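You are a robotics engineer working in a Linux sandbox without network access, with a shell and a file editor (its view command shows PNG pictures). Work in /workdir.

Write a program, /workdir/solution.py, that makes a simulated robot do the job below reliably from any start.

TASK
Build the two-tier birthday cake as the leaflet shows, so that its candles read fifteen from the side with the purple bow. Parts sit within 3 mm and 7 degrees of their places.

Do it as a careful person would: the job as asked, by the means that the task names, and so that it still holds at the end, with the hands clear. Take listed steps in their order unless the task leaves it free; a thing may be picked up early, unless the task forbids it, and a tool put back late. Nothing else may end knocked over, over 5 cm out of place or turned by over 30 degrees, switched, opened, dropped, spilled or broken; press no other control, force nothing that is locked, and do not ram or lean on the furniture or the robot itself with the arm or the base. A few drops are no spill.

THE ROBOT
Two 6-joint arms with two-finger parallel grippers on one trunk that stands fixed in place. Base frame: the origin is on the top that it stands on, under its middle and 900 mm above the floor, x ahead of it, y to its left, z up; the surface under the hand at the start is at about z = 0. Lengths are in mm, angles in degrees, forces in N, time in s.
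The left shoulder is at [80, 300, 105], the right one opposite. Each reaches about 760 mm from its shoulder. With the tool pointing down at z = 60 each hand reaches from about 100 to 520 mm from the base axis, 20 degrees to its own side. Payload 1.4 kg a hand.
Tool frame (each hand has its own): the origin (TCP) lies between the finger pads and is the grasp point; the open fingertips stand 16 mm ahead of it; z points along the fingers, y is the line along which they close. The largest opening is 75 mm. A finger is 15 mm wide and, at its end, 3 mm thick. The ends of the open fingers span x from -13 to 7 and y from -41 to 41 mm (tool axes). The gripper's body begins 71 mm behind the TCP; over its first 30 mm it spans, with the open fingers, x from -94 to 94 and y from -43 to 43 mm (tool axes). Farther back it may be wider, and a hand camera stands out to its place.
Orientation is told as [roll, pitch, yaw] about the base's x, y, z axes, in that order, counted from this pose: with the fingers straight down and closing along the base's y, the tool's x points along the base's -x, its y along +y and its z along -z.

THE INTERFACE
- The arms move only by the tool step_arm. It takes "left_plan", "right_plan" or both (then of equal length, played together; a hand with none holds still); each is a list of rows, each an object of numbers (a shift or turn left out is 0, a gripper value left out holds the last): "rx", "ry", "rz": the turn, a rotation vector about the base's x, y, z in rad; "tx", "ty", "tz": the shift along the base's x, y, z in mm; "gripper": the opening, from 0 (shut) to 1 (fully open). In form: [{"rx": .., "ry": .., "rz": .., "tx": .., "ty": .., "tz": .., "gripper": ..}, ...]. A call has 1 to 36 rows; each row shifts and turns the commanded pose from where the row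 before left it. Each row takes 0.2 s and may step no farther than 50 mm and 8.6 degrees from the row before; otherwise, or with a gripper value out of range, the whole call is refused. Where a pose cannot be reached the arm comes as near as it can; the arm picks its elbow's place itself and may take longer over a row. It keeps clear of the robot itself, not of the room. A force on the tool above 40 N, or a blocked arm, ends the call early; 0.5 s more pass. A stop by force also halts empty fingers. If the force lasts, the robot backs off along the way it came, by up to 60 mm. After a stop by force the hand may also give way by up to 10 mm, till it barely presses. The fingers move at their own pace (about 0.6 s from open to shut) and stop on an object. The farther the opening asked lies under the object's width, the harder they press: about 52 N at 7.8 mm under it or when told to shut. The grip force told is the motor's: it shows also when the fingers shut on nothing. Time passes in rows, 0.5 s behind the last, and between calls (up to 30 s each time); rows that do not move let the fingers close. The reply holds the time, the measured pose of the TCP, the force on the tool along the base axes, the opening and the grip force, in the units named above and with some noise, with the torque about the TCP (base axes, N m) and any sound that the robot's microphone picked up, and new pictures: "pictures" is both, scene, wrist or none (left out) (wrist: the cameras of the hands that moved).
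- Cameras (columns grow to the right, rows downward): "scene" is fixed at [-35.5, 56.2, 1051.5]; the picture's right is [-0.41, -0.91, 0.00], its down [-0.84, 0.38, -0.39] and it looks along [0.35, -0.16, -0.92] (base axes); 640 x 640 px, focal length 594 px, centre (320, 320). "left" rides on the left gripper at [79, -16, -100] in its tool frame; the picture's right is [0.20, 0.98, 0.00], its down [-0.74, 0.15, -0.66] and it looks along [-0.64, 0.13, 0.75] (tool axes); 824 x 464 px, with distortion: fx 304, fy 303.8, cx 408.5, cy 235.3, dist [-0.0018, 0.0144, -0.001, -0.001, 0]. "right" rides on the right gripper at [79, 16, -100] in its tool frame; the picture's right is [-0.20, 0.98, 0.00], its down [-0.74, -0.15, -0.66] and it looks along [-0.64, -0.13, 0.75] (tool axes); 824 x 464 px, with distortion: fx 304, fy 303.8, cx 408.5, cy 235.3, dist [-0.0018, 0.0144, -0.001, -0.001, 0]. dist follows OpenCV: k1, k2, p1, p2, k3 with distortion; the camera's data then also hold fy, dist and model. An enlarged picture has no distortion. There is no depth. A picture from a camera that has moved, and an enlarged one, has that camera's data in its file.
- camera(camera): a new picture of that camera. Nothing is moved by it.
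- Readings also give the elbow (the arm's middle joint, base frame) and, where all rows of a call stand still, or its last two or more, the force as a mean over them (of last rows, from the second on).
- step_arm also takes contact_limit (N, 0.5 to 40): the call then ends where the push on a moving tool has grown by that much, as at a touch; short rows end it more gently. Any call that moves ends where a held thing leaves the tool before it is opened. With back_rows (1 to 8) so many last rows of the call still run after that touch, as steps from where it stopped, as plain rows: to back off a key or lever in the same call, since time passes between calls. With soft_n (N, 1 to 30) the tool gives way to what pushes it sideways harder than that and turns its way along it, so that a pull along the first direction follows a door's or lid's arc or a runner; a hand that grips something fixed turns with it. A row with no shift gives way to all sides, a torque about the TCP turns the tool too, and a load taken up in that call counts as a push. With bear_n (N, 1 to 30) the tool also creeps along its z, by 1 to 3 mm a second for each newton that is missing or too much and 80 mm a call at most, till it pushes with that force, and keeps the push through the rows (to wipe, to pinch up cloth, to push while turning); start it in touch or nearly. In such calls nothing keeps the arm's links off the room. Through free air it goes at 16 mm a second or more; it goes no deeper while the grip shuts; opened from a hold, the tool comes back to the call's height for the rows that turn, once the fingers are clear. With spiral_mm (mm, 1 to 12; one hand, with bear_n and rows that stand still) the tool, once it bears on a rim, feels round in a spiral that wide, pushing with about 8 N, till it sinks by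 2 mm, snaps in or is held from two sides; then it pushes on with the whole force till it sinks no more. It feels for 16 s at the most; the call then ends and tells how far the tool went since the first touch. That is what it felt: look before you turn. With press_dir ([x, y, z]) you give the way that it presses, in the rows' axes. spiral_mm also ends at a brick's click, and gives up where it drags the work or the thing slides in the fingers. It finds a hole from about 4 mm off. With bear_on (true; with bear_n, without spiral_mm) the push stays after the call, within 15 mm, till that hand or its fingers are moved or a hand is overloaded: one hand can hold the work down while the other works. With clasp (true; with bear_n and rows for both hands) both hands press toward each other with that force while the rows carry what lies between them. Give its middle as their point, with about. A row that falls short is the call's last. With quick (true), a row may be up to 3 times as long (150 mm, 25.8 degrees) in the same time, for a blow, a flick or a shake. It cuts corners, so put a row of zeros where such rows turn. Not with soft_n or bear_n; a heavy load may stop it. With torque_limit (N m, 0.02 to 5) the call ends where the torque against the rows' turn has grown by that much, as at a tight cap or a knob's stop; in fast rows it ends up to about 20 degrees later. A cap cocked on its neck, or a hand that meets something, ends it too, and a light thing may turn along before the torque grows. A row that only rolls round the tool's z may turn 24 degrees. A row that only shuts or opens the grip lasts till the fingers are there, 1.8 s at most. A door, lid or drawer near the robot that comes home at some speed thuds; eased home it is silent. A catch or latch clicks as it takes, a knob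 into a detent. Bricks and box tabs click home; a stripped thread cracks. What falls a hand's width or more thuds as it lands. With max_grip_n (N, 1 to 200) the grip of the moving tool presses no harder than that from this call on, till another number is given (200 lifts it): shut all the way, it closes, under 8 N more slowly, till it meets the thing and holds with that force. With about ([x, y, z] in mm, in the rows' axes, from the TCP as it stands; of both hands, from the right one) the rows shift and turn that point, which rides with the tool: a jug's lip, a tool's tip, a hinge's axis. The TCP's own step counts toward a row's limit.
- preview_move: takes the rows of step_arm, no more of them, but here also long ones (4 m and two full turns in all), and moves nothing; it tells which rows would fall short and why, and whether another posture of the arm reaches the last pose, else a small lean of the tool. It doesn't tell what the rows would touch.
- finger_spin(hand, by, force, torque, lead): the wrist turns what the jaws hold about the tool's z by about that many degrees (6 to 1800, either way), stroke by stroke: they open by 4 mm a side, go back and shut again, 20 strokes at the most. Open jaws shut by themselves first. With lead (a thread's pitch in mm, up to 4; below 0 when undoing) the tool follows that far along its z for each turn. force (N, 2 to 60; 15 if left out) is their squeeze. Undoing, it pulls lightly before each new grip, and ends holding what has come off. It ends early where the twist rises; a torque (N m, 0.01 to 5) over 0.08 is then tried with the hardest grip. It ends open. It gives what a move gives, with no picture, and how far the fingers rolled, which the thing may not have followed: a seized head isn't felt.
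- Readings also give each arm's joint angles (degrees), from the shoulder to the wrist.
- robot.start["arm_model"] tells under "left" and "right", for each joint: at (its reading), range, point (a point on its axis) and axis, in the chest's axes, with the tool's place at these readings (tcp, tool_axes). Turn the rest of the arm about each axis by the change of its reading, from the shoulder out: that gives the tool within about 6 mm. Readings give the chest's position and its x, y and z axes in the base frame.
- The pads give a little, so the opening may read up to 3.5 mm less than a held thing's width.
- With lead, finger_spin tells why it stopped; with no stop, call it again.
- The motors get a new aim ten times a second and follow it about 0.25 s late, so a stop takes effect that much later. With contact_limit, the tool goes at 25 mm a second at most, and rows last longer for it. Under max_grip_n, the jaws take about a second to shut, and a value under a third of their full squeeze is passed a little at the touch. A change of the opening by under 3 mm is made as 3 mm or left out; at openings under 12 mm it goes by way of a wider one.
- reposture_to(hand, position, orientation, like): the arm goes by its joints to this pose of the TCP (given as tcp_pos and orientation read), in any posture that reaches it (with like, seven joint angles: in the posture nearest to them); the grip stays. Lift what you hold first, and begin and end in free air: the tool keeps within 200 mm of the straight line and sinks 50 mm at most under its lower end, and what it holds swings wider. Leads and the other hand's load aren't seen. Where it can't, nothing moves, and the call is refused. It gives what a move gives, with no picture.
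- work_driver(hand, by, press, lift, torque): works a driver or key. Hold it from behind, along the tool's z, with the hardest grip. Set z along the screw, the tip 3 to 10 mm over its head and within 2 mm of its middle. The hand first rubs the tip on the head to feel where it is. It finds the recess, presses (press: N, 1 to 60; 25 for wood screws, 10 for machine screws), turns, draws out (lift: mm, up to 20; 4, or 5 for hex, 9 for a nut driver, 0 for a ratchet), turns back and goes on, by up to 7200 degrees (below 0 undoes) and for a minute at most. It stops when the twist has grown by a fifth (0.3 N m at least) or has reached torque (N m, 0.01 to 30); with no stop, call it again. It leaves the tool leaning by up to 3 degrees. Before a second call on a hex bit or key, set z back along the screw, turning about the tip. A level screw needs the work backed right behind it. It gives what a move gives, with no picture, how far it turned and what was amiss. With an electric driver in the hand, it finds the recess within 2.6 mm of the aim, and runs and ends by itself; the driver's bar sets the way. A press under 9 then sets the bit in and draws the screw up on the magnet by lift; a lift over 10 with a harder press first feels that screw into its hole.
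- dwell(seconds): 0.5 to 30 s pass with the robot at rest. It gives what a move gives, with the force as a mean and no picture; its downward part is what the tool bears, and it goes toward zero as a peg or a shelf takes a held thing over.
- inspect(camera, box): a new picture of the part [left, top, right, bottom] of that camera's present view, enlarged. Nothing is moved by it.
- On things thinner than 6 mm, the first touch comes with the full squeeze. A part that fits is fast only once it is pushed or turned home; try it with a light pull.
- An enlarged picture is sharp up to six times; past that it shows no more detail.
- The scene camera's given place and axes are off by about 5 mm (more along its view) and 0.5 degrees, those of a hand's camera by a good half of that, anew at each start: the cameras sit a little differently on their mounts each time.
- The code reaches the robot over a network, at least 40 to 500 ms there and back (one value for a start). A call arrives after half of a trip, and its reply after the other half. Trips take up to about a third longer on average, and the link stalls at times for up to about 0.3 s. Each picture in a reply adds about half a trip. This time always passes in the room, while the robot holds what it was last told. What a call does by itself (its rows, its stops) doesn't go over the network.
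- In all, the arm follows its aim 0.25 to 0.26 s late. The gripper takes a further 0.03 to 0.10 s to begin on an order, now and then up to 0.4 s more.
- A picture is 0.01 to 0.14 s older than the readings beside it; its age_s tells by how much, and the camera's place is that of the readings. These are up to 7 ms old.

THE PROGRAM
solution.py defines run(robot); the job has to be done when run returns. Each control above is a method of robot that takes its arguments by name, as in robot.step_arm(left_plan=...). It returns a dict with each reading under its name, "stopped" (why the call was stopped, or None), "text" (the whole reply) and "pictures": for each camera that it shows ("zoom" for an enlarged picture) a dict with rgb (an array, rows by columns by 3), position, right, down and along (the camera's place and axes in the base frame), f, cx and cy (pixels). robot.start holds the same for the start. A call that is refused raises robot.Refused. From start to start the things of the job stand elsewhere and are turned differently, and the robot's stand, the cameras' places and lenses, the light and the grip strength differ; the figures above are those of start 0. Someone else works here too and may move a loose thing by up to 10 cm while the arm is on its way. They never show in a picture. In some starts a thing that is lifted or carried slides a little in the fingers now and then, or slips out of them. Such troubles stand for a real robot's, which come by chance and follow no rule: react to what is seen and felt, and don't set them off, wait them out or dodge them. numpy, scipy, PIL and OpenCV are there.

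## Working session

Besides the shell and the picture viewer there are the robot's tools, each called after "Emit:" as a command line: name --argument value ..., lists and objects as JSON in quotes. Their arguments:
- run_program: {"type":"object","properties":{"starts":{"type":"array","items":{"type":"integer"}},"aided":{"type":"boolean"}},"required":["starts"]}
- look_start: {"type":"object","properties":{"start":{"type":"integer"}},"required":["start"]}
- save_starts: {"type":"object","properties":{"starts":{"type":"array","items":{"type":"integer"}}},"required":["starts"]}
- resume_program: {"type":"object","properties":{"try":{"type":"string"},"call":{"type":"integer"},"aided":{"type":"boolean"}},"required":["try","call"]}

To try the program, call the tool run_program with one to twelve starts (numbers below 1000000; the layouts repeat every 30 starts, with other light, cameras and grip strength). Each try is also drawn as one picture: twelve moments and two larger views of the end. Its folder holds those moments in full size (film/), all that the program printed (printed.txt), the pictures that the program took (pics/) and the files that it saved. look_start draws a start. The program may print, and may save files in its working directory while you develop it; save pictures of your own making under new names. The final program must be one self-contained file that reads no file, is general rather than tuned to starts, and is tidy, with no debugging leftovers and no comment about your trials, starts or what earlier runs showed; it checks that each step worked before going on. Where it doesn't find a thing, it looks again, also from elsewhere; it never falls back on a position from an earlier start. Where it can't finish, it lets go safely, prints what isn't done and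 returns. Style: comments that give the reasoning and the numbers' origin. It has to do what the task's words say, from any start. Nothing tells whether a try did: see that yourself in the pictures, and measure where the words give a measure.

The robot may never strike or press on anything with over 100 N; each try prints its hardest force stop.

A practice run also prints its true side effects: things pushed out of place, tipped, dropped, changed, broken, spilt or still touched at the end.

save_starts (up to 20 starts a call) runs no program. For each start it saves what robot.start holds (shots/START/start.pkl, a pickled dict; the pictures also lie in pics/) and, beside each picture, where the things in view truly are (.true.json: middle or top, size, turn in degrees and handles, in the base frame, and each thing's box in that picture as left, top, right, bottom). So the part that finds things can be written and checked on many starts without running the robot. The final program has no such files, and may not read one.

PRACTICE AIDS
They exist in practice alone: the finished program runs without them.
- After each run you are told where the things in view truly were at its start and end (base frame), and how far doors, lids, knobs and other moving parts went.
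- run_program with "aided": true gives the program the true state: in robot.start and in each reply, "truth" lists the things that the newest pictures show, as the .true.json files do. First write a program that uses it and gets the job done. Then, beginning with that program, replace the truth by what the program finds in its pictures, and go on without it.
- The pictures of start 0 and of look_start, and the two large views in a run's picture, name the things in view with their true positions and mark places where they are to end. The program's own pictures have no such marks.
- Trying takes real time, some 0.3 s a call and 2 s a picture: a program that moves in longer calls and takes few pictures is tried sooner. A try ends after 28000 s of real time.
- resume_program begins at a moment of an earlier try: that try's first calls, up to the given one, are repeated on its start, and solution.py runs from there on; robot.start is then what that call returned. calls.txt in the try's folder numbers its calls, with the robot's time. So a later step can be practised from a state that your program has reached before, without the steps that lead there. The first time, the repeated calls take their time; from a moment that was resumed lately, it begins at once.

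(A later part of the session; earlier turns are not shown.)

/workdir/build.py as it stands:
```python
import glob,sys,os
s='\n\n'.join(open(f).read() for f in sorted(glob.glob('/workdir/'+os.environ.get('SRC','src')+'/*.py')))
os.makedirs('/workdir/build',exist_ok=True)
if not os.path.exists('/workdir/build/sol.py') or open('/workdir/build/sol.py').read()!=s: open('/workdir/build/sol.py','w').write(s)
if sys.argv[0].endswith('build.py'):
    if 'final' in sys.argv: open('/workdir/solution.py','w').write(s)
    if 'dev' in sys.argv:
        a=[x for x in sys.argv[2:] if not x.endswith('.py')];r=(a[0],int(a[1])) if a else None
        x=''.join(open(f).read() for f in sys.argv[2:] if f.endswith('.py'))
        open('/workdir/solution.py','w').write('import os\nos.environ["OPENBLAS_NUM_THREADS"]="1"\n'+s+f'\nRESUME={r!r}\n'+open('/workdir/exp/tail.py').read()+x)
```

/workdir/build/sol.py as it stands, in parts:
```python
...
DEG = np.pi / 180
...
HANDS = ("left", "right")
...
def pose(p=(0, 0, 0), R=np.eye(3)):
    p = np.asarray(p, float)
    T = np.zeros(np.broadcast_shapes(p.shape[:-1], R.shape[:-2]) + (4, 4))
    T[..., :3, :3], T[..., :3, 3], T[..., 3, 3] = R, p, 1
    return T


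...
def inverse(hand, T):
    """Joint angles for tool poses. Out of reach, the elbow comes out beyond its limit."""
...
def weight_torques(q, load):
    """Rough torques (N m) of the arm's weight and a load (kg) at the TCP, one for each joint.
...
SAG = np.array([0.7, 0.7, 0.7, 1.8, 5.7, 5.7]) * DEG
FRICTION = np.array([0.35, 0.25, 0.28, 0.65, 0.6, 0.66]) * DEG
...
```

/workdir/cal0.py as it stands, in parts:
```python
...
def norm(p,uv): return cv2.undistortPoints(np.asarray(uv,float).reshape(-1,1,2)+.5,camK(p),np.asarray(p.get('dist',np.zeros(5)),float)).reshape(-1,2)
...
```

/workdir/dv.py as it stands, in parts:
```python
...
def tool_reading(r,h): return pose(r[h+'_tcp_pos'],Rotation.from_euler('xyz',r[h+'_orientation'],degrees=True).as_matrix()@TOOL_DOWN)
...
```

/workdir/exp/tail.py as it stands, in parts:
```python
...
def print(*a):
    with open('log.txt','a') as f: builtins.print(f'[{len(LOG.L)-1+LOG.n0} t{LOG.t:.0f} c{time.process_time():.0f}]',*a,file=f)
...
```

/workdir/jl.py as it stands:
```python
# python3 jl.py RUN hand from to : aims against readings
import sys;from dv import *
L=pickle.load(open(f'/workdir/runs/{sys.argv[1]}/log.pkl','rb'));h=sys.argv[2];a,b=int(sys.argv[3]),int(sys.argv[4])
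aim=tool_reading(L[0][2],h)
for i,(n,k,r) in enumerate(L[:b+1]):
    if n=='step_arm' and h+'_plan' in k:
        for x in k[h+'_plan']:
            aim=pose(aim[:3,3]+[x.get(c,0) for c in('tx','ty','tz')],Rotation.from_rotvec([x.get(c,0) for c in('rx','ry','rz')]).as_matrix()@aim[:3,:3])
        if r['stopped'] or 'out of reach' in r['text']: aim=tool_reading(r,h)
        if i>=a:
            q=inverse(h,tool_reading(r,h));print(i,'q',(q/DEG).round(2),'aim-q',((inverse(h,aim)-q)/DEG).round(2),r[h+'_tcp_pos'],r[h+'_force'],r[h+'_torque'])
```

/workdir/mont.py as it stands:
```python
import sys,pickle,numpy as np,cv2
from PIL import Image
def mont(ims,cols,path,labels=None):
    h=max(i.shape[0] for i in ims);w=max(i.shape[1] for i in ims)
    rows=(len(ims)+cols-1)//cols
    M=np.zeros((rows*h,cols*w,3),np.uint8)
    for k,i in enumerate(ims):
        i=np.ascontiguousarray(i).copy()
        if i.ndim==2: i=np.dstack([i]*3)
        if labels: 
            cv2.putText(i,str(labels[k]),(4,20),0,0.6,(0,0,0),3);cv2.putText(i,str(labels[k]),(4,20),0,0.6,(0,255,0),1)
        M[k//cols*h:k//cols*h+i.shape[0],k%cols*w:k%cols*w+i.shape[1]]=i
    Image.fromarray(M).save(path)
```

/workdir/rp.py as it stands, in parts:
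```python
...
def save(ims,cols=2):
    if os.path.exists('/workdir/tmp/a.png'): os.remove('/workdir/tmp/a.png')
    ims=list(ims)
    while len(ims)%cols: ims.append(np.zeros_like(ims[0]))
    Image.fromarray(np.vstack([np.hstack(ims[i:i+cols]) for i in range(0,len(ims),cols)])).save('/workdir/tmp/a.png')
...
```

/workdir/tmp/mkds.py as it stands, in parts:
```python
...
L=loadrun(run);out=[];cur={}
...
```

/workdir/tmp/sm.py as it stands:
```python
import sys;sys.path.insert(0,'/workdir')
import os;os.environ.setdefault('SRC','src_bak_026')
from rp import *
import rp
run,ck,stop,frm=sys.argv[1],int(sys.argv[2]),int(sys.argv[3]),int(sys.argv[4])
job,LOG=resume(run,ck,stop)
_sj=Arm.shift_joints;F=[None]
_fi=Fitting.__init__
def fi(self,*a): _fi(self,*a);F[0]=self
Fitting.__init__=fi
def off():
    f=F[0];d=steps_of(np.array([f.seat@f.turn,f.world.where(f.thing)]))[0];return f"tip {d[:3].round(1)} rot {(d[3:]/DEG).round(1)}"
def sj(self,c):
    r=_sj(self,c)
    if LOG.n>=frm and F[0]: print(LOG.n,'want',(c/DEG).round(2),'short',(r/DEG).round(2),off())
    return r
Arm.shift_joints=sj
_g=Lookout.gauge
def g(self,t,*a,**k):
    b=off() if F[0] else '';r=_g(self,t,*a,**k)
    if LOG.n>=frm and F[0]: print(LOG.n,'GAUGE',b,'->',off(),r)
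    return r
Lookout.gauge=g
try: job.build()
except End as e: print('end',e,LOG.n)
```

```bash
cd /workdir && python3 tmp/sm.py 026_start35 563 698 599 | cut -c1-160;  awk -v a=594 -v b=700 '{n=substr($1,2)+0; if(n>=a&&n<=b)print}' runs/026_start35/log.txt | grep  "see" | cut -c1-130 | head -30
```

```text
601 GAUGE tip [-0.8  0.4 33.7] rot [ 0.3  0.4 -0. ] -> tip [-0.4  0.5 33.3] rot [-0.3  0.7 -0.3] {'purple'}
605 GAUGE tip [-0.4  0.6 32.8] rot [-0.2  0.7 -0.2] -> tip [-0.4  0.5 32.5] rot [-0.4  0.7  0.1] {'purple'}
609 GAUGE tip [-0.2  0.4 22.5] rot [0.2 0.2 0.1] -> tip [-0.  -0.  23.1] rot [-0.2  0.1  0.4] {'purple'}
610 want [ 0.   -0.24  0.    0.74  0.    0.  ] short [ 0.    0.18  0.    0.5   0.   -0.  ] tip [-0.3 -0.1 22.8] rot [-0.   0.2  0.3]
611 want [ 0.   -0.29  0.    0.76  0.   -0.33] short [ 0.    0.24 -0.    0.29 -0.    0.18] tip [-0.6  0.1 20.6] rot [0.4 0.4 0.3]
612 want [0.   1.11 0.   0.   0.   0.  ] short [ 0.    0.38  0.   -0.   -0.    0.  ] tip [-0.1 -0.9 15.5] rot [1.  0.8 0.3]
618 GAUGE tip [ 0.6 -0.9 22.4] rot [0.  0.1 0.2] -> tip [ 0. -1. 23.] rot [-0.1 -0.4 -0.1] {'purple'}
622 GAUGE tip [ 0.2 -0.5 22.1] rot [ 0.1 -0.3 -0.1] -> tip [-0.  -0.7 21.6] rot [-0.1 -0.3  0.1] {'purple'}
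623 want [ 0.   -0.57  0.    1.04  0.   -0.35] short [ 0.    0.37 -0.    0.67 -0.    0.2 ] tip [-0.5 -0.3 20.1] rot [ 0.2 -0.2  0.1]
624 want [ 0.   -0.47  0.    0.45  0.   -0.45] short [ 0.   -0.13  0.   -0.66  0.   -0.32] tip [-0.7  0.9 20.2] rot [ 0.7 -0.6  0.1]
625 want [ 0.    0.    0.   -0.44  0.    0.  ] short [ 0.   -0.    0.    0.33 -0.    0.  ] tip [-0.6  0.7 20.6] rot [ 0.6 -0.7  0.1]
626 want [0.   1.11 0.   0.   0.   0.  ] short [-0.   -0.56  0.    0.    0.    0.  ] tip [ 1.6 -2.  15.4] rot [ 0.6 -0.8  0.1]
632 GAUGE tip [ 1.2  0.7 22.2] rot [ 0.3  0.  -0.2] -> tip [ 0.4  1.3 22.7] rot [ 0.3 -0.  -0.2] {'purple'}
636 GAUGE tip [ 0.4  1.2 24.3] rot [ 0.2  0.  -0.2] -> tip [ 0.2  1.2 24.9] rot [ 0.3  0.1 -0.3] {'purple'}
637 want [ 0.    0.35  0.    0.    0.   -0.33] short [ 0.   -0.98  0.    0.    0.    0.05] tip [ 0.8 -1.1 15.8] rot [ 1.2  0.5 -0.5]
638 want [ 0.   -1.07  0.    0.56  0.51  0.  ] short [ 0.    0.95  0.    0.38  0.42 -0.  ] tip [ 0.1 -1.4 16.1] rot [ 1.2  0.6 -0.6]
639 want [ 0.   -1.15  0.    0.81  0.79  0.  ] short [ 0.    0.52 -0.    0.1  -0.5   0.  ] tip [ 2.1  0.1 18. ] rot [1.2 0.8 0.6]
640 want [ 0.   -0.53  0.    0.    0.    0.37] short [-0.    0.1   0.   -0.   -0.   -0.11] tip [ 1.4  0.5 21.6] rot [0.8 1.  0.5]
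641 want [0.   1.25 0.   0.   0.   0.  ] short [ 0.   -0.41 -0.    0.   -0.   -0.  ] tip [ 2.9 -2.8 17.3] rot [0.5 0.9 0.5]
647 GAUGE tip [-3.5  1.3 28.8] rot [-0.9 -0.7 -0.1] -> tip [-2.5  1.2 29.2] rot [-1.5 -0.2  0.3] {'purple'}
652 GAUGE tip [-3.5  1.6 28.6] rot [-1.4 -0.2  0.3] -> tip [-3.7  2.3 28.7] rot [-1.3 -0.1  0.2] {'purple'}
653 want [ 0.    0.67  0.    0.39  0.   -0.97] short [ 0.   -0.52  0.   -0.16 -0.    0.17] tip [-1.8  1.1 18.4] rot [0.1 0.1 0.3]
654 want [ 0.   -0.46  0.    0.    0.   -0.32] short [-0.   -0.92 -0.    0.   -0.    0.04] tip [-2.6  3.  28.5] rot [-0.9 -1.   0.4]
655 want [0.   0.86 0.   0.   0.   0.24] short [ 0.    0.81 -0.   -0.   -0.   -0.2 ] tip [-3.4  2.9 28.8] rot [-1.  -0.5  0.4]
656 want [ 0.    0.89  0.    0.    0.   -0.46] short [-0.   -0.33  0.    0.    0.    0.44] tip [-1.6  1.4 20.3] rot [-0.2  0.1  0.4]
657 want [0.   1.08 0.   0.   0.   0.  ] short [ 0.   -0.16  0.    0.   -0.    0.  ] tip [-0.1 -0.6 12.5] rot [0.4 0.4 0.5]
665 GAUGE tip [ 0.3 -3.2 20.5] rot [ 0.1  0.1 -0.2] -> tip [ 0.3 -2.4 20. ] rot [ 0.1  0.2 -0.5] {'purple'}
666 want [ 0.   -0.74  0.    0.95  0.   -0.65] short [ 0.    0.59  0.    0.1  -0.   -0.17] tip [ 0.4 -2.1 18.4] rot [ 0.7 -0.2 -0.4]
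667 want [ 0.   -0.69  0.    0.45  0.   -0.3 ] short [ 0.    0.65 -0.    0.56 -0.   -0.05] tip [ 0.6 -2.1 19. ] rot [ 0.7 -0.7 -0.4]
668 want [ 0.   -0.67  0.    0.58  0.   -0.16] short [-0.    0.39  0.    0.39  0.    0.16] tip [ 0.6 -1.4 20.5] rot [ 0.6 -0.7 -0.4]
669 want [ 0.   -0.3   0.    0.23  0.    0.25] short [ 0.    0.13  0.   -0.08 -0.   -0.34] tip [-0.1 -1.1 20.7] rot [ 0.6 -0.1 -0.3]
670 want [0.   1.12 0.   0.   0.   0.  ] short [ 0.   -0.34  0.    0.    0.   -0.  ] tip [ 1.6 -4.  17.2] rot [ 0.4 -0.2 -0.4]
676 GAUGE tip [-0.5  1.8 22.5] rot [0.2 0.2 0. ] -> tip [-1.6  1.5 22.4] rot [0.  0.5 0.5] {'purple'}
677 want [ 0.   -0.16  0.    0.39  0.   -1.52] short [0.   0.04 0.   0.08 0.   0.29] tip [-0.6  1.7 22.8] rot [ 0.2 -0.7  0.6]
678 want [ 0.    0.    0.    0.31  0.   -0.52] short [ 0.   -0.    0.    0.19  0.   -0.27] tip [-0.3  1.5 22.4] rot [ 0.4 -1.4  0.6]
679 want [ 0.   -0.25  0.    0.62  0.25  0.  ] short [ 0.   -0.09 -0.   -0.06 -0.21  0.  ] tip [-0.2  2.4 21.8] rot [ 0.7 -1.1  1. ]
680 want [0.   1.28 0.   0.   0.   0.  ] short [ 0.   -0.57  0.    0.   -0.    0.  ] tip [ 2.6 -1.1 17.4] rot [ 0.4 -1.4  1. ]
686 GAUGE tip [-1.5 -0.3 20.7] rot [0.2 0.4 0.1] -> tip [-1.3  0.5 20.6] rot [0.4 0.2 0. ] {'purple'}
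687 want [ 0.    0.17  0.   -0.69  0.    0.77] short [ 0.   -1.11  0.   -1.31 -0.   -0.18] tip [-1.1 -3.  18.8] rot [-0.3  0.6 -0.1]
688 want [ 0.   -1.29  0.    1.76  0.   -1.  ] short [ 0.    0.77 -0.    1.27 -0.    0.43] tip [-1.8 -2.5 20.8] rot [-0.2  0.2 -0.1]
689 want [ 0.   -0.94  0.    1.54  0.   -1.23] short [-0.    0.28 -0.    0.3   0.   -0.21] tip [-1.  -0.6 21.1] rot [ 0.4 -0.9  0.1]
690 want [ 0.   -0.22  0.    0.21  0.    0.47] short [ 0.    0.21 -0.    0.19 -0.   -0.05] tip [-1.7 -0.7 20.7] rot [ 0.4 -0.4  0.1]
691 want [0.   1.12 0.   0.   0.   0.  ] short [ 0.  -0.4  0.   0.  -0.   0. ] tip [-0.7 -3.2 12.6] rot [1.  0.1 0. ]
the candle 5 does not find its way in
end  699
[594 t1246 c94]   see l candle 5 left 0.91 n48/100 s0.5 [ 0.2  0.3 -0.1 -0.5 -1.8 -0.8] err [-0.  -1.7 -0.4] tilt 63/62
[600 t1263 c94]   see r small cake  0.65 n136/224 s2.3 [-0.5 -0.4 -0.5  0.1 -0.  -0. ] err [-0.6 -2.5 -0.1] tilt 1/0
[601 t1264 c94]   see l small cake  0.79 n54/63 s1.0 [-0.4  0.7  0.7 -0.1  0.1 -0.1] err [-0.6 -2.5 -0.1] tilt 1/0
[601 t1264 c94]   see r candle 5 left 0.97 n121/157 s0.7 [-0.6  1.1  0.9  1.1  1.6 -0.6] err [-0.3 -2.  -0.1] tilt 2/3
[601 t1264 c94]   see l candle 5 left 0.92 n45/100 s2.5 [ 0.3 -1.2 -0.5 -0.7 -1.   0.4] err [ 0.5 -1.4 -0.8] tilt 3/3
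[604 t1269 c94]   see r small cake  0.72 n169/222 s2.0 [-0.2 -0.  -0.5  0.2 -0.  -0.1] err [-0.7 -2.6 -0.3] tilt 1/0
[605 t1270 c94]   see l small cake  0.79 n55/64 s1.3 [-0.3 -0.2  0.5 -0.   0.   0. ] err [-0.7 -2.6 -0.3] tilt 1/0
[605 t1270 c95]   see r candle 5 left 0.94 n106/140 s1.2 [-0.1  0.2  0.3  0.2  0.3  0.1] err [ 0.4 -1.5 -0.4] tilt 3/3
[605 t1270 c95]   see l candle 5 left 0.90 n49/102 s1.2 [-0.  -0.2 -0.2 -0.2 -0.2  0.1] err [ 0.5 -1.4 -0.7] tilt 3/3
[608 t1274 c95]   see r small cake  0.62 n168/222 s1.0 [-0.1 -0.1 -0.1  0.1 -0.  -0. ] err [-0.7 -2.7 -0.4] tilt 1/0
[609 t1275 c95]   see l small cake  0.81 n57/60 s2.7 [-0.6 -0.1  1.5 -0.1  0.2 -0. ] err [-0.7 -2.7 -0.4] tilt 1/0
[609 t1275 c95]   see r candle 5 left 0.89 n102/139 s2.1 [-0.4 -0.4  0.7  0.2  0.   0.3] err [-0.2 -2.  -0.8] tilt 4/3
[609 t1275 c95]   see l candle 5 left 0.93 n48/102 s0.6 [-0.   0.1 -0.1 -0.1 -0.  -0.1] err [-0.4 -2.1 -0.1] tilt 4/3
[617 t1286 c95]   see r small cake  0.62 n170/223 s0.8 [-0.  -0.  -0.1  0.  -0.  -0. ] err [-0.7 -2.7 -0.4] tilt 1/0
[618 t1287 c95]   see l small cake  0.79 n57/59 s1.9 [-0.4 -0.9  0.9 -0.1  0.1  0.1] err [-0.7 -2.7 -0.4] tilt 1/0
[618 t1287 c95]   see r candle 5 left 0.86 n99/135 s0.6 [ 0.  -0.2  0.3 -1.1 -0.2 -0.8] err [ 0.4 -2.1 -0. ] tilt 4/4
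[618 t1287 c95]   see l candle 5 left 0.89 n48/100 s1.1 [-0.   0.1 -0.3  0.7  0.1  0.8] err [-0.6 -2.  -0.3] tilt 4/4
[621 t1296 c95]   see r small cake  0.42 n129/219 s0.8 [ 0.1 -0.1 -0.2  0.  -0.  -0. ] err [-0.7 -2.7 -0.4] tilt 1/0
[622 t1298 c95]   see l small cake  0.83 n56/58 s1.7 [-0.3 -0.2  0.6 -0.   0.1  0. ] err [-0.7 -2.7 -0.4] tilt 1/0
[622 t1298 c95]   see r candle 5 left 0.93 n97/147 s1.1 [-0.1  0.5  0.2 -0.1  0.1 -0.3] err [-0.6 -2.9 -0.4] tilt 4/4
[622 t1298 c95]   see l candle 5 left 0.94 n47/101 s0.9 [ 0.  -0.  -0.2  0.1  0.   0.3] err [-0.6 -2.8 -0.6] tilt 4/4
[631 t1309 c95]   see r small cake  0.36 n128/219 s1.8 [-0.2 -0.1 -0.4 -0.   0.   0. ] err [-0.8 -1.7 -0.4] tilt 1/0
[632 t1310 c96]   see l small cake  0.87 n54/58 s2.2 [-0.1 -0.9 -0.8  0.1 -0.1  0.1] err [-0.7 -1.8 -0.4] tilt 1/0
[632 t1310 c96]   see r candle 5 left 0.94 n94/142 s0.6 [ 0.1 -0.1 -0.6 -0.4 -0.5 -0.2] err [-0.1 -2.7 -0.4] tilt 4/4
[632 t1310 c96]   see l candle 5 left 0.97 n49/101 s0.9 [ 0.5  0.2 -0.2  0.4  0.2  0.3] err [-0.  -2.1 -0.6] tilt 4/4
[635 t1316 c96]   see r small cake  0.60 n90/204 s3.0 [-1.9 -1.6 -0.8 -0.   0.1 -0.4] err [-0.6 -1.7 -0.4] tilt 1/0
[636 t1318 c96]   see l small cake  0.86 n54/59 s1.1 [-0.2 -0.2  0.4 -0.   0.   0. ] err [-0.6 -1.7 -0.4] tilt 1/0
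[636 t1318 c96]   see r candle 5 left 0.94 n117/158 s1.7 [ 0.2  0.6  0.3 -0.1 -0.1 -0.2] err [-1.1 -2.2 -0.7] tilt 4/4
[636 t1318 c96]   see l candle 5 left 0.94 n47/101 s0.7 [ 0.1 -0.1 -0.2  0.  -0.   0.1] err [-1.  -2.1 -0.4] tilt 4/3
[646 t1331 c96]   see r small cake  0.75 n93/203 s0.7 [ 0.1  0.  -0.2  0.   0.   0. ] err [-0.6 -2.7 -0.4] tilt 1/0
```

```bash
cd /workdir && sed -n 95,238p src/b_shapes.py
```

```text
        self.radius = np.linalg.norm(corners - self.middle[:3, 3], axis=1).max()

    def samples(self):
        """For each colour, the top's first, some points that have it and some just beside them."""
        cloud = np.random.default_rng(0).uniform(self.corners.min(0) - 9, self.corners.max(0) + 9, (20000, 3))
        clear, found = self.solids.gap(cloud, 0) > 3, {}
        for colour in dict.fromkeys(p.colour for p in self.pieces[::-1] if p.colour):
            gap = Solids.of([p for p in self.pieces if p.colour == colour]).gap(cloud, 0)
            found[colour] = cloud[gap < -1.2][:20], cloud[clear & (gap < 8)][:24]
        return found

    def skin(self):
        """Up to 60 corners, spread over the shape, that stand for it in tests of clearance."""
        corners = np.vstack([p.corners for p in self.pieces])
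        chosen, apart = [], np.linalg.norm(corners - corners.mean(0), axis=1)
        while len(chosen) < 60 and apart.max() > 11:
            chosen.append(corners[apart.argmax()])
            apart = np.minimum(apart, np.linalg.norm(corners - chosen[-1], axis=1))
        return np.array(chosen)

    def moved(self, T, twist):
        """Poses T changed by twists in the shape's own axes, about its middle."""
        return T @ self.middle @ from_twist(twist) @ inv(self.middle)

    def squeezed(self, direction, ratio):
        """The shape squeezed to `ratio` of its width in a level direction; it bulges by 2 % across that."""
        along, across = unit(direction * (1, 1, 0)), unit(cross(direction, UP))
        M = np.eye(3) + (ratio - 1) * np.outer(along, along) + 0.02 * np.outer(across, across)
        return Shape(self.name, [Piece(p.corners @ M, p.colour, p.rough) for p in self.pieces],
                     [Mark(m.points @ M, m.colour, m.hole, m.rough) for m in self.marks])


def circle(radius, z, x=0.0, y=0.0, n=FACETS):
    a = 2 * np.pi * np.arange(n) / n
    return np.c_[x + radius * np.cos(a), y + radius * np.sin(a), np.full(n, z)]


def lathe(profile, colour=None, x=0.0, y=0.0, rough=0.15):
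    """A stack of cones through (z, radius) pairs; 1.004 makes the facets straddle the circle."""
    return [Piece(np.vstack([circle(1.004 * r0, z0, x, y), circle(1.004 * r1, z1, x, y)]), colour, rough)
            for (z0, r0), (z1, r1) in zip(profile, profile[1:]) if z1 > z0]


def box(xs, ys, zs, colour=None, rough=0.15):
    return [Piece(list(itertools.product(xs, ys, zs)), colour, rough)]


def stroke(path):
    """A candle's digit: lines 8 mm wide through (y, z above the digit's foot), 12 mm deep."""
    pieces = []
    for a, b in zip(np.array(path, float), np.array(path[1:], float)):
        turn = np.arctan2(b[1] - a[1], b[0] - a[0]) + np.linspace(-90, 90, 6) * DEG
        cap = 4.1 * np.c_[np.cos(turn), np.sin(turn)]
        pieces.append(Piece([(x, y, z + CANDLE_PEG) for y, z in np.vstack([b + cap, a - cap]) for x in (-6, 6)],
                            "purple", 0.3))
    return pieces


def border(corners, step):
    corners = np.array(corners, float)
    return np.vstack([np.linspace(a, b, int(np.linalg.norm(b - a) / step) + 2)[1:-1]
                      for a, b in zip(corners, np.roll(corners, -1, 0))])


def scallops(radius, depth, count, z):
    ring = circle(1, 0, n=8 * count)
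    return ring * (radius + depth * np.cos(count * np.arctan2(ring[:, 1:2], ring[:, :1]))) + (0, 0, z)


BIG_TOP, SMALL_TOP, SMALL_PEG, CANDLE_PEG = 80.0, 62.0, 8.0, 18.0
PILLAR_HOLES = [(31.9 * a, 31.9 * b) for a in (1, -1) for b in (1, -1)]
ROSE_HOLES = {"yellow rose": [(78.8, 0.0), (-78.8, 0.0)], "red rose": [(0.0, 78.8), (0.0, -78.8)]}
SLOTS = {"candle 1": (30.0, -18.0), "candle 5": (30.0, 18.0)}

BIG_CAKE = Shape("large cake", lathe([(0, 120), (3, 120), (3, 106), (12, 106), (12, 101), (BIG_TOP, 101)]), [
    *(Mark(circle(8, BIG_TOP, x, y), "icing", rough=0.5) for x, y in PILLAR_HOLES),
    *(Mark(circle(4, BIG_TOP, x, y, 12), "icing", rough=0.5) for holes in ROSE_HOLES.values() for x, y in holes),
    Mark(circle(119.8, 3.5, n=120), "gold", False, 0.7)])
PILLAR = Shape("pillar", lathe([(0, 3.5), (7, 7), (32, 7), (32, 12), (37, 12), (42, 9), (80, 9), (85, 12), (94, 12)],
                               "white"), round_=True)
ROSES = {name: Shape(name, lathe([(0, 1), (5, 2.55), (24, 2.55)], "green")
                     + lathe([(24, 7), (33, 15), (37, 15), (47, 7.5)], name.split()[0], rough=RAGGED), round_=True)
         for name in ROSE_HOLES}
SMALL_CAKE = Shape("small cake", [
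    *(p for x, y in PILLAR_HOLES for p in lathe([(0, 3), (SMALL_PEG, 4.5)], None, x, y)),
    *lathe([(SMALL_PEG, 71), (12, 71), (12, 59), (19, 59), (19, 55.7), (50, 55.7)]),
    *lathe([(SMALL_TOP, 5.9), (98, 5.9), (102, 4.6)], "white"),
    *lathe([(50, 55.7), (59, 55.7), (SMALL_TOP, 52.5)], "pink", rough=0.5)],
    [Mark(scallops(72.5, 1.5, 16, 12), "white", False, 0.4)]
    + [Mark(border([(x + 2.3 * a, y + 5.3 * b, SMALL_TOP) for a, b in ((1, 1), (-1, 1), (-1, -1), (1, -1))], 1.6), "icing")
       for x, y in SLOTS.values()])
CROWN = Shape("crown", lathe([(0, 9.6), (39, 9.6), (46, 15), (58, 16)], "gold", rough=0.25) + lathe([(58, 16), (70, 19)]),
              round_=True)
BLADE = box((-1.8, 1.8), (-5, 5), (0, CANDLE_PEG))
CANDLES = {
    "candle 1": Shape("candle 1", BLADE + stroke([(-7.4, 4), (7.4, 4)]) + stroke([(0.6, 4), (0.6, 42.2), (-8.2, 34.3)])),
    "candle 5": Shape("candle 5", BLADE + stroke([(8, 42.2), (-6, 42.2), (-6.7, 25.6), (-1, 27.4), (6, 24.7), (9.3, 16),
                                                 (6.5, 7.4), (-0.5, 4), (-5.5, 5.5), (-9.2, 9)]))}

PLANK = box((-139.3, 139.3), (-129.3, 129.3), (0, 9), "wood", 0.7)
RAIL_HOLES = (-93, -31, 31, 93)
BOARDS = {
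    "left": Shape("trimmings board",
                  PLANK + box((-78, -42), (-120, 120), (9, 44)) + box((42, 78), (-120, 120), (9, 36)),
                  [Mark(circle(r, z, x, y, n), "wood", rough=0.3)
                   for x, z, r, n in ((-60, 43.5, 7.6, 20), (60, 35.4, 3.3, 12)) for y in RAIL_HOLES]),
    "right": Shape("tier board", PLANK + box((83, 117), (-112, 17), (10, 30)) + lathe([(10, 5), (30, 5)], None, 100, 85)
                   + box((-96, 5), (-77, -63), (10, 30)) + box((-96, 5), (23, 37), (10, 30)))}
PAGE = [(96, -210, 3), (96, 210, 3), (-54, 210, 265), (-54, -210, 265)]
LEAFLET = Shape("leaflet", [Piece(PAGE + [(-97, y, 0) for y in (-210, 210)])],
                [Mark(border(PAGE, 9), "white", False, 1.5)])
BOTTLE = Shape("bottle", lathe([(0, 33), (165, 33), (212, 15)]), round_=True)


def finger_part(*sections):
    """From sections (z, least x, greatest x, thickness); y counts from the finger's inner face."""
    return Piece([(x, y, z) for z, x0, x1, thick in sections for x in (x0, x1) for y in (0, thick)])


FINGER_SECTIONS = [(16, -1, 5, 2.5), (4, -12, 7, 5.5), (-28, -40, 8, 15), (-42, -62, 8, 30), (-64, -62, 8, 30)]
FINGER = [finger_part(*FINGER_SECTIONS[:3]), finger_part(*FINGER_SECTIONS[2:]),
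          finger_part((-42, -62, -60, 30), (-48, -97, -60, 20), (-60, -97, -60, 20))]
FINGERS = {s: Solids.of([Piece(p.corners * (1, s, 1)) for p in FINGER]) for s in (1, -1)}
PALM = Solids.of(box((-95, 6), (-47, 47), (-84, -54)) + lathe([(-195, 30), (-80, 30)], None, -44))
LENS = {hand: Solids.of(box((72, 102), (-18 * s - 14, -18 * s + 14), (-126, -96))
                        + box((-20, 80), (-20 * s, 6 * s), (-120, -106))) for hand, s in SIDE.items()}
LINK = {length: Solids.of(lathe([(-35, 38), (length + 35, 38)])) for length in (UPPER_ARM, FOREARM, WRIST_LINK)}


def gripper_solids(hand, width, with_camera=True):
    sets = [FINGERS[s].at(pose((0, s * width / 2, 0))) for s in (1, -1)] + [PALM]
    return Solids.join(sets + [LENS[hand]] * with_camera)


def arm_solids(hand, q, width, with_camera=True):
    tool, points = chain(hand, q)
    across = rot(2, q[0])[:, 1]
    sets = [gripper_solids(hand, width, with_camera).at(tool)]
    sets += [link.at(pose(a, frame(b - a, across))) for link, a, b in zip(LINK.values(), points, points[1:])]
    outward = cross(points[2] - points[3], across)
    sets.append(LINK[WRIST_LINK].at(pose(points[3] - unit(outward) * 10, frame(-outward, across))))
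    return Solids.join(sets)
```

```bash
cd /workdir && python3 jl.py 026_start35 left 609 697 | cut -c1-175 | awk '$1<=616 || ($1>=626 && $1<=630) || ($1>=656 && $1<=663) || $1>=690'
```

```text
609 q [-51.24   1.24 133.64 -53.09 -31.43   2.2 ] aim-q [-0.07  0.72  0.46 -0.71 -0.29 -0.67] [279.7, -114.2, 225.6] [-0.4, 0.1, 2.4] [0.07, 0.09, -0.01]
610 q [-51.24   1.19 133.55 -52.85 -31.52   2.25] aim-q [-0.03 -1.29  0.2   1.44  0.06 -0.24] [279.4, -114.3, 225.8] [1.3, -1.7, -1.3] [-0.03, -0.02, 0.02]
611 q [-51.29   1.14 133.58 -52.38 -31.49   2.09] aim-q [ 0.03 -1.44 -0.13  1.47 -0.03 -0.84] [279.1, -114.2, 224.1] [1.2, -1.1, -2.0] [-0.03, 0.0, 0.0]
612 q [-51.33   1.87 133.51 -52.2  -31.47   2.05] aim-q [ 0.04  1.35 -0.08  0.13 -0.02 -0.19] [279.9, -115.6, 218.3] [-1.5, 2.1, 0.3] [0.01, 0.0, -0.02]
614 q [-51.36   0.19 132.4  -49.94 -31.43   2.1 ] aim-q [ 0.12 -0.79 -1.02  1.04 -0.2  -0.25] [278.9, -114.6, 231.1] [-0.4, 0.6, -3.0] [-0.05, -0.02, -0.01]
616 q [-51.11   1.56 133.34 -52.88 -31.86   2.12] aim-q [ 0.44  0.55  0.75 -1.25 -0.86 -0.44] [280.3, -114.9, 224.6] [-0.1, -0.3, 2.4] [0.04, 0.06, 0.06]
626 q [-51.08   2.46 133.54 -53.33 -32.05   1.13] aim-q [-0.05  0.53 -0.13  0.97  0.16 -0.03] [281.6, -115.9, 217.8] [-2.8, 3.6, 0.6] [0.04, 0.02, 0.04]
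628 q [-51.02   1.28 133.3  -52.55 -32.11   1.19] aim-q [ 0.01 -1.45 -1.88  2.46 -0.11 -0.1 ] [280.6, -114.1, 225.7] [0.9, 0.5, -2.9] [-0.03, -0.05, 0.01]
630 q [-50.59   1.12 133.13 -52.02 -32.68   2.29] aim-q [ 0.28 -1.43 -1.27  1.08 -0.37  0.81] [281.2, -112.7, 226.0] [-0.6, -0.9, -2.6] [-0.06, -0.02, 0.05]
656 q [-51.24   1.34 134.23 -53.52 -31.96   1.71] aim-q [-0.1   0.6  -0.12  0.06  0.12 -1.1 ] [277.8, -113.4, 222.0] [-0.9, 0.7, 0.8] [0.01, 0.08, -0.04]
657 q [-51.33   2.58 134.21 -53.97 -31.79   1.54] aim-q [ 0.09  0.62 -0.16  0.34 -0.16 -0.1 ] [279.4, -115.7, 214.3] [-1.7, 2.1, 0.3] [0.03, 0.0, 0.03]
659 q [-51.1    3.58 135.27 -57.9  -32.09   1.63] aim-q [ 0.45  0.98  0.72 -0.53 -1.13  0.47] [280.1, -114.9, 213.6] [-0.9, 0.6, 3.0] [0.1, 0.01, 0.02]
661 q [-50.91   2.64 133.8  -53.81 -32.59   1.74] aim-q [ 0.19 -1.88 -0.95  0.06 -0.12  0.4 ] [280.7, -115.3, 216.2] [0.1, 0.6, -3.7] [-0.02, -0.09, -0.02]
663 q [-51.17   2.23 132.75 -52.84 -32.73   1.65] aim-q [-0.07 -1.89 -1.13  1.99 -0.45 -0.63] [279.5, -117.6, 223.5] [-1.5, -0.4, -3.5] [-0.05, -0.04, 0.05]
690 q [-51.15   1.4  133.02 -51.94 -32.69   1.08] aim-q [ 0.02 -1.75 -0.23  1.62 -0.04  0.67] [278.6, -115.4, 224.5] [1.4, -2.8, -1.2] [-0.04, -0.05, -0.01]
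691 q [-51.27   2.92 132.95 -52.48 -32.68   1.06] aim-q [ 0.12  0.86 -0.11  0.88 -0.    0.22] [279.9, -118.5, 215.3] [-1.7, 2.3, 3.6] [0.07, 0.02, 0.02]
693 q [-50.92   4.48 134.93 -59.18 -32.83   2.11] aim-q [ 0.55  0.68  0.67  1.02 -0.81  0.42] [280.7, -116.7, 213.8] [-0.3, 0.8, 3.2] [0.1, 0.05, 0.07]
695 q [-50.85   2.9  133.99 -55.49 -32.81   2.3 ] aim-q [ 0.3  -1.76 -1.48  0.56 -0.53  0.52] [280.4, -115.5, 219.0] [-0.7, 0.2, -1.9] [0.01, -0.02, -0.03]
697 q [-50.78   0.18 131.85 -50.97 -32.94   2.73] aim-q [ 0.33 -1.51 -1.68  2.22 -0.39  0.27] [279.2, -114.1, 239.0] [0.3, 0.7, -2.3] [-0.05, -0.08, 0.03]
```

```bash
cd /workdir && cat > tmp/fr0.py <<'EOF'
import sys;sys.path.insert(0,'/workdir')
from dv import *
D=[]
for ri,run in enumerate(sorted(glob.glob('runs/017_*')+glob.glob('runs/026_*')+glob.glob('runs/014_*')+glob.glob('runs/013_*'))):
    try: L=pickle.load(open(run+'/log.pkl','rb'))
    except Exception: continue
    for hi,h in enumerate(HANDS):
        aim=tool_reading(L[0][2],h);q0=inverse(h,aim);gentle=False;z0=0
        for i,(n,k,r) in enumerate(L):
            if h+'_tcp_pos' not in r: continue
            q=inverse(h,tool_reading(r,h))
            if n=='reposture_to' and k['hand']==h: aim=tool_reading(r,h)
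            if n=='step_arm' and h+'_plan' in k:
                if 'max_grip_n' in k: gentle=k['max_grip_n']<15;z0=r[h+'_tcp_pos'][2]
                A=[aim]
                for x in k[h+'_plan']:
                    aim=pose(aim[:3,3]+[x.get(c,0) for c in('tx','ty','tz')],Rotation.from_rotvec([x.get(c,0) for c in('rx','ry','rz')]).as_matrix()@aim[:3,:3]);A.append(aim)
                if r['stopped'] or 'out of reach' in r['text']: aim=tool_reading(r,h)
                elif len(A)>2 and np.abs(A[-1]-A[-2]).max()<1e-9:
                    a=inverse(h,np.array(A))
                    load=0.46*(gentle and 8<r[h+'_gripper_width']<11.5 and r[h+'_finger_force']>2.5 and r[h+'_tcp_pos'][2]>z0+10)
                    for j in range(6):
                        d=np.diff(a[:,j]);mv=np.flatnonzero(np.abs(d)>1e-5)
                        if not len(mv): continue
                        s=np.sign(d[mv[-1]]);t=0
                        for x in d[::-1]:
                            if x*s<-1e-5: break
                            t+=abs(x)
                        D.append([ri,hi,i,j,s,t/DEG,(q[j]-q0[j])*s/DEG,(a[-1,j]-q[j])/DEG,load,len(mv),abs(d[mv[-1]])/DEG,*q])
            q0=q
np.save('tmp/fr.npy',np.array(D));print(len(D))
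EOF
python3 tmp/fr0.py
cat > tmp/fr1.py <<'EOF'
import sys;sys.path.insert(0,'/workdir')
from dv import *
D=np.load('tmp/fr.npy')
for j in range(6):
    d=D[(D[:,3]==j)&(D[:,6]>.5)&(D[:,5]>1.2)];q=d[:,11:17];s=d[:,4];e=d[:,7];load=d[:,8]
    w0=weight_torques(q,0);wl=weight_torques(q,.46)-w0;wl*=(load>0)[:,None];w=w0+wl
    now=s*(FRICTION[j]+0.18*SAG[j]*np.abs(w[:,j]))/DEG-SAG[j]*(w[:,j]-.96*w0[:,j])/DEG
    r=e-now
    print('joint',j,len(d),'present resid rms %.2f'%r.std(),'mad %.2f'%(1.48*np.median(np.abs(r-np.median(r)))),'loaded n',(load>0).sum(),'mean by dir',[(round(r[(s==x)&(load==0)].mean(),2),round(r[(s==x)&(load>0)].mean(),2)) for x in(-1,1)])
    X=np.c_[s,s*np.abs(w[:,j]),np.ones(len(d)),w0[:,j],wl[:,j],s*(d[:,9]==1)]
    W=np.ones(len(d))
    for _ in range(10):
        c=np.linalg.lstsq(X*W[:,None],e*W,rcond=None)[0];r=e-X@c;W=1/np.sqrt(1+(r/.4)**2)
    print('   fit',c.round(3),'mad %.2f'%(1.48*np.median(np.abs(r))))
    hw=[];ce=[]
    for ri in np.unique(d[:,0]):
        for hi in (0,1):
            m=(d[:,0]==ri)&(d[:,1]==hi)
            if (m&(s>0)).sum()>15 and (m&(s<0)).sum()>15:
                a,b=np.median(r[m&(s>0)]),np.median(r[m&(s<0)]);hw.append((a-b)/2);ce.append((a+b)/2)
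    print('   per-arm sd half-width %.2f centre %.2f'%(np.std(hw),np.std(ce)),len(hw))
EOF
python3 tmp/fr1.py 2>&1 | grep -v Warn
```

```text
40325
joint 0 3715 present resid rms 0.76 mad 0.30 loaded n 75 mean by dir [(np.float64(0.0), np.float64(-0.03)), (np.float64(0.04), np.float64(0.02))]
   fit [ 0.36 -0.    0.01  0.    0.    0.04] mad 0.30
   per-arm sd half-width 0.09 centre 0.13 24
joint 1 4474 present resid rms 0.53 mad 0.34 loaded n 256 mean by dir [(np.float64(0.02), np.float64(0.06)), (np.float64(0.01), np.float64(0.4))]
   fit [ 0.3   0.12  0.03 -0.03 -0.51  0.09] mad 0.34
   per-arm sd half-width 0.13 centre 0.22 30
joint 2 4561 present resid rms 0.85 mad 0.48 loaded n 252 mean by dir [(np.float64(-0.08), np.float64(-0.09)), (np.float64(0.01), np.float64(0.11))]
   fit [ 0.11  0.18  0.13 -0.06 -0.72 -0.1 ] mad 0.47
   per-arm sd half-width 0.09 centre 0.31 27
joint 3 4296 present resid rms 0.82 mad 0.50 loaded n 240 mean by dir [(np.float64(-0.03), np.float64(-0.93)), (np.float64(0.06), np.float64(-0.58))]
   fit [ 0.68  0.38 -0.06  0.03 -4.22 -0.1 ] mad 0.49
   per-arm sd half-width 0.11 centre 0.25 25
joint 4 3636 present resid rms 0.73 mad 0.33 loaded n 117 mean by dir [(np.float64(-0.03), np.float64(0.16)), (np.float64(-0.05), np.float64(0.21))]
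   fit [ 0.58  1.17  0.   -0.4  -4.96 -0.01] mad 0.31
   per-arm sd half-width 0.11 centre 0.14 25
joint 5 3944 present resid rms 0.70 mad 0.39 loaded n 124 mean by dir [(np.float64(-0.02), np.float64(-0.16)), (np.float64(-0.0), np.float64(-0.26))]
   fit [ 0.67  0.   -0.01  0.    0.   -0.08] mad 0.39
   per-arm sd half-width 0.15 centre 0.21 26
```

```bash
cd /workdir && cat > tmp/fr2.py <<'EOF'
import sys;sys.path.insert(0,'/workdir')
from dv import *
D=np.load('tmp/fr.npy')
FR=np.array([.36,.28,.2,.66,.58,.66]);GR=np.array([0,.12,.15,.38,1.15,0]);SG=np.array([.7,.55,.7,4.2,5,0]);UN=np.array([0,.03,.03,0,.4,0])
def mad(r): return 1.48*np.median(np.abs(r))
for j in range(6):
    d=D[(D[:,3]==j)&(D[:,6]>.4)&(D[:,5]>1.0)];q=d[:,11:17];s=d[:,4];e=d[:,7];load=d[:,8]
    w0=weight_torques(q,0);wl=(weight_torques(q,.46)-w0)*(load>0)[:,None];w=w0+wl
    r=e-(s*(FR[j]+GR[j]*np.abs(w[:,j]))-SG[j]*wl[:,j]-UN[j]*w0[:,j])
    out=[]
    near=np.r_[False,(np.abs(np.diff(q,axis=0)).max(1)<8*DEG)]
    for g,go,fade in ((0,0,1e9),(.15,0,1e9),(.15,.1,1e9),(.3,.15,1e9),(.3,.15,60),(.3,0,60),(.5,.25,60),(.3,.3,60)):
        p=np.zeros(len(r));b=np.zeros(2)
        for i in range(len(r)):
            if i==0 or (d[i,:2]!=d[i-1,:2]).any(): b=np.zeros(2)
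            else: b*=np.exp(-np.linalg.norm(q[i]-q[i-1])/DEG/fade)
            k=int(s[i]>0);p[i]=b[k];x=np.clip(r[i]-b[k],-.8,.8);b[k]+=g*x;b[1-k]+=go*x
        out.append('%.2f'%mad((r-p)[near]))
    print(j,near.sum(),out,'by move size',[('%.2f'%np.median((r*s)[m]),'%.2f'%mad(r[m])) for a,b in((.4,.8),(.8,1.5),(1.5,4),(4,99)) for m in [(d[:,6]>a)&(d[:,6]<b)]])
EOF
python3 tmp/fr2.py 2>&1 | grep -v Warn
```

```text
0 420 ['0.22', '0.20', '0.19', '0.19', '0.20', '0.21', '0.19', '0.20'] by move size [('0.09', '0.20'), ('0.03', '0.22'), ('-0.02', '0.23'), ('0.00', '0.32')]
1 1160 ['0.40', '0.33', '0.32', '0.31', '0.33', '0.34', '0.32', '0.33'] by move size [('0.04', '0.29'), ('0.07', '0.39'), ('0.03', '0.41'), ('0.01', '0.32')]
2 1191 ['0.45', '0.35', '0.35', '0.35', '0.37', '0.39', '0.35', '0.36'] by move size [('0.15', '0.53'), ('0.12', '0.47'), ('-0.05', '0.46'), ('0.04', '0.47')]
3 1241 ['0.49', '0.40', '0.39', '0.37', '0.39', '0.40', '0.38', '0.39'] by move size [('-0.14', '0.48'), ('-0.04', '0.56'), ('0.01', '0.48'), ('0.02', '0.50')]
4 616 ['0.27', '0.24', '0.24', '0.25', '0.24', '0.25', '0.23', '0.24'] by move size [('-0.03', '0.19'), ('-0.10', '0.34'), ('-0.04', '0.32'), ('0.02', '0.31')]
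5 780 ['0.30', '0.26', '0.26', '0.27', '0.26', '0.27', '0.26', '0.26'] by move size [('-0.07', '0.26'), ('-0.14', '0.33'), ('-0.08', '0.38'), ('0.02', '0.42')]
```

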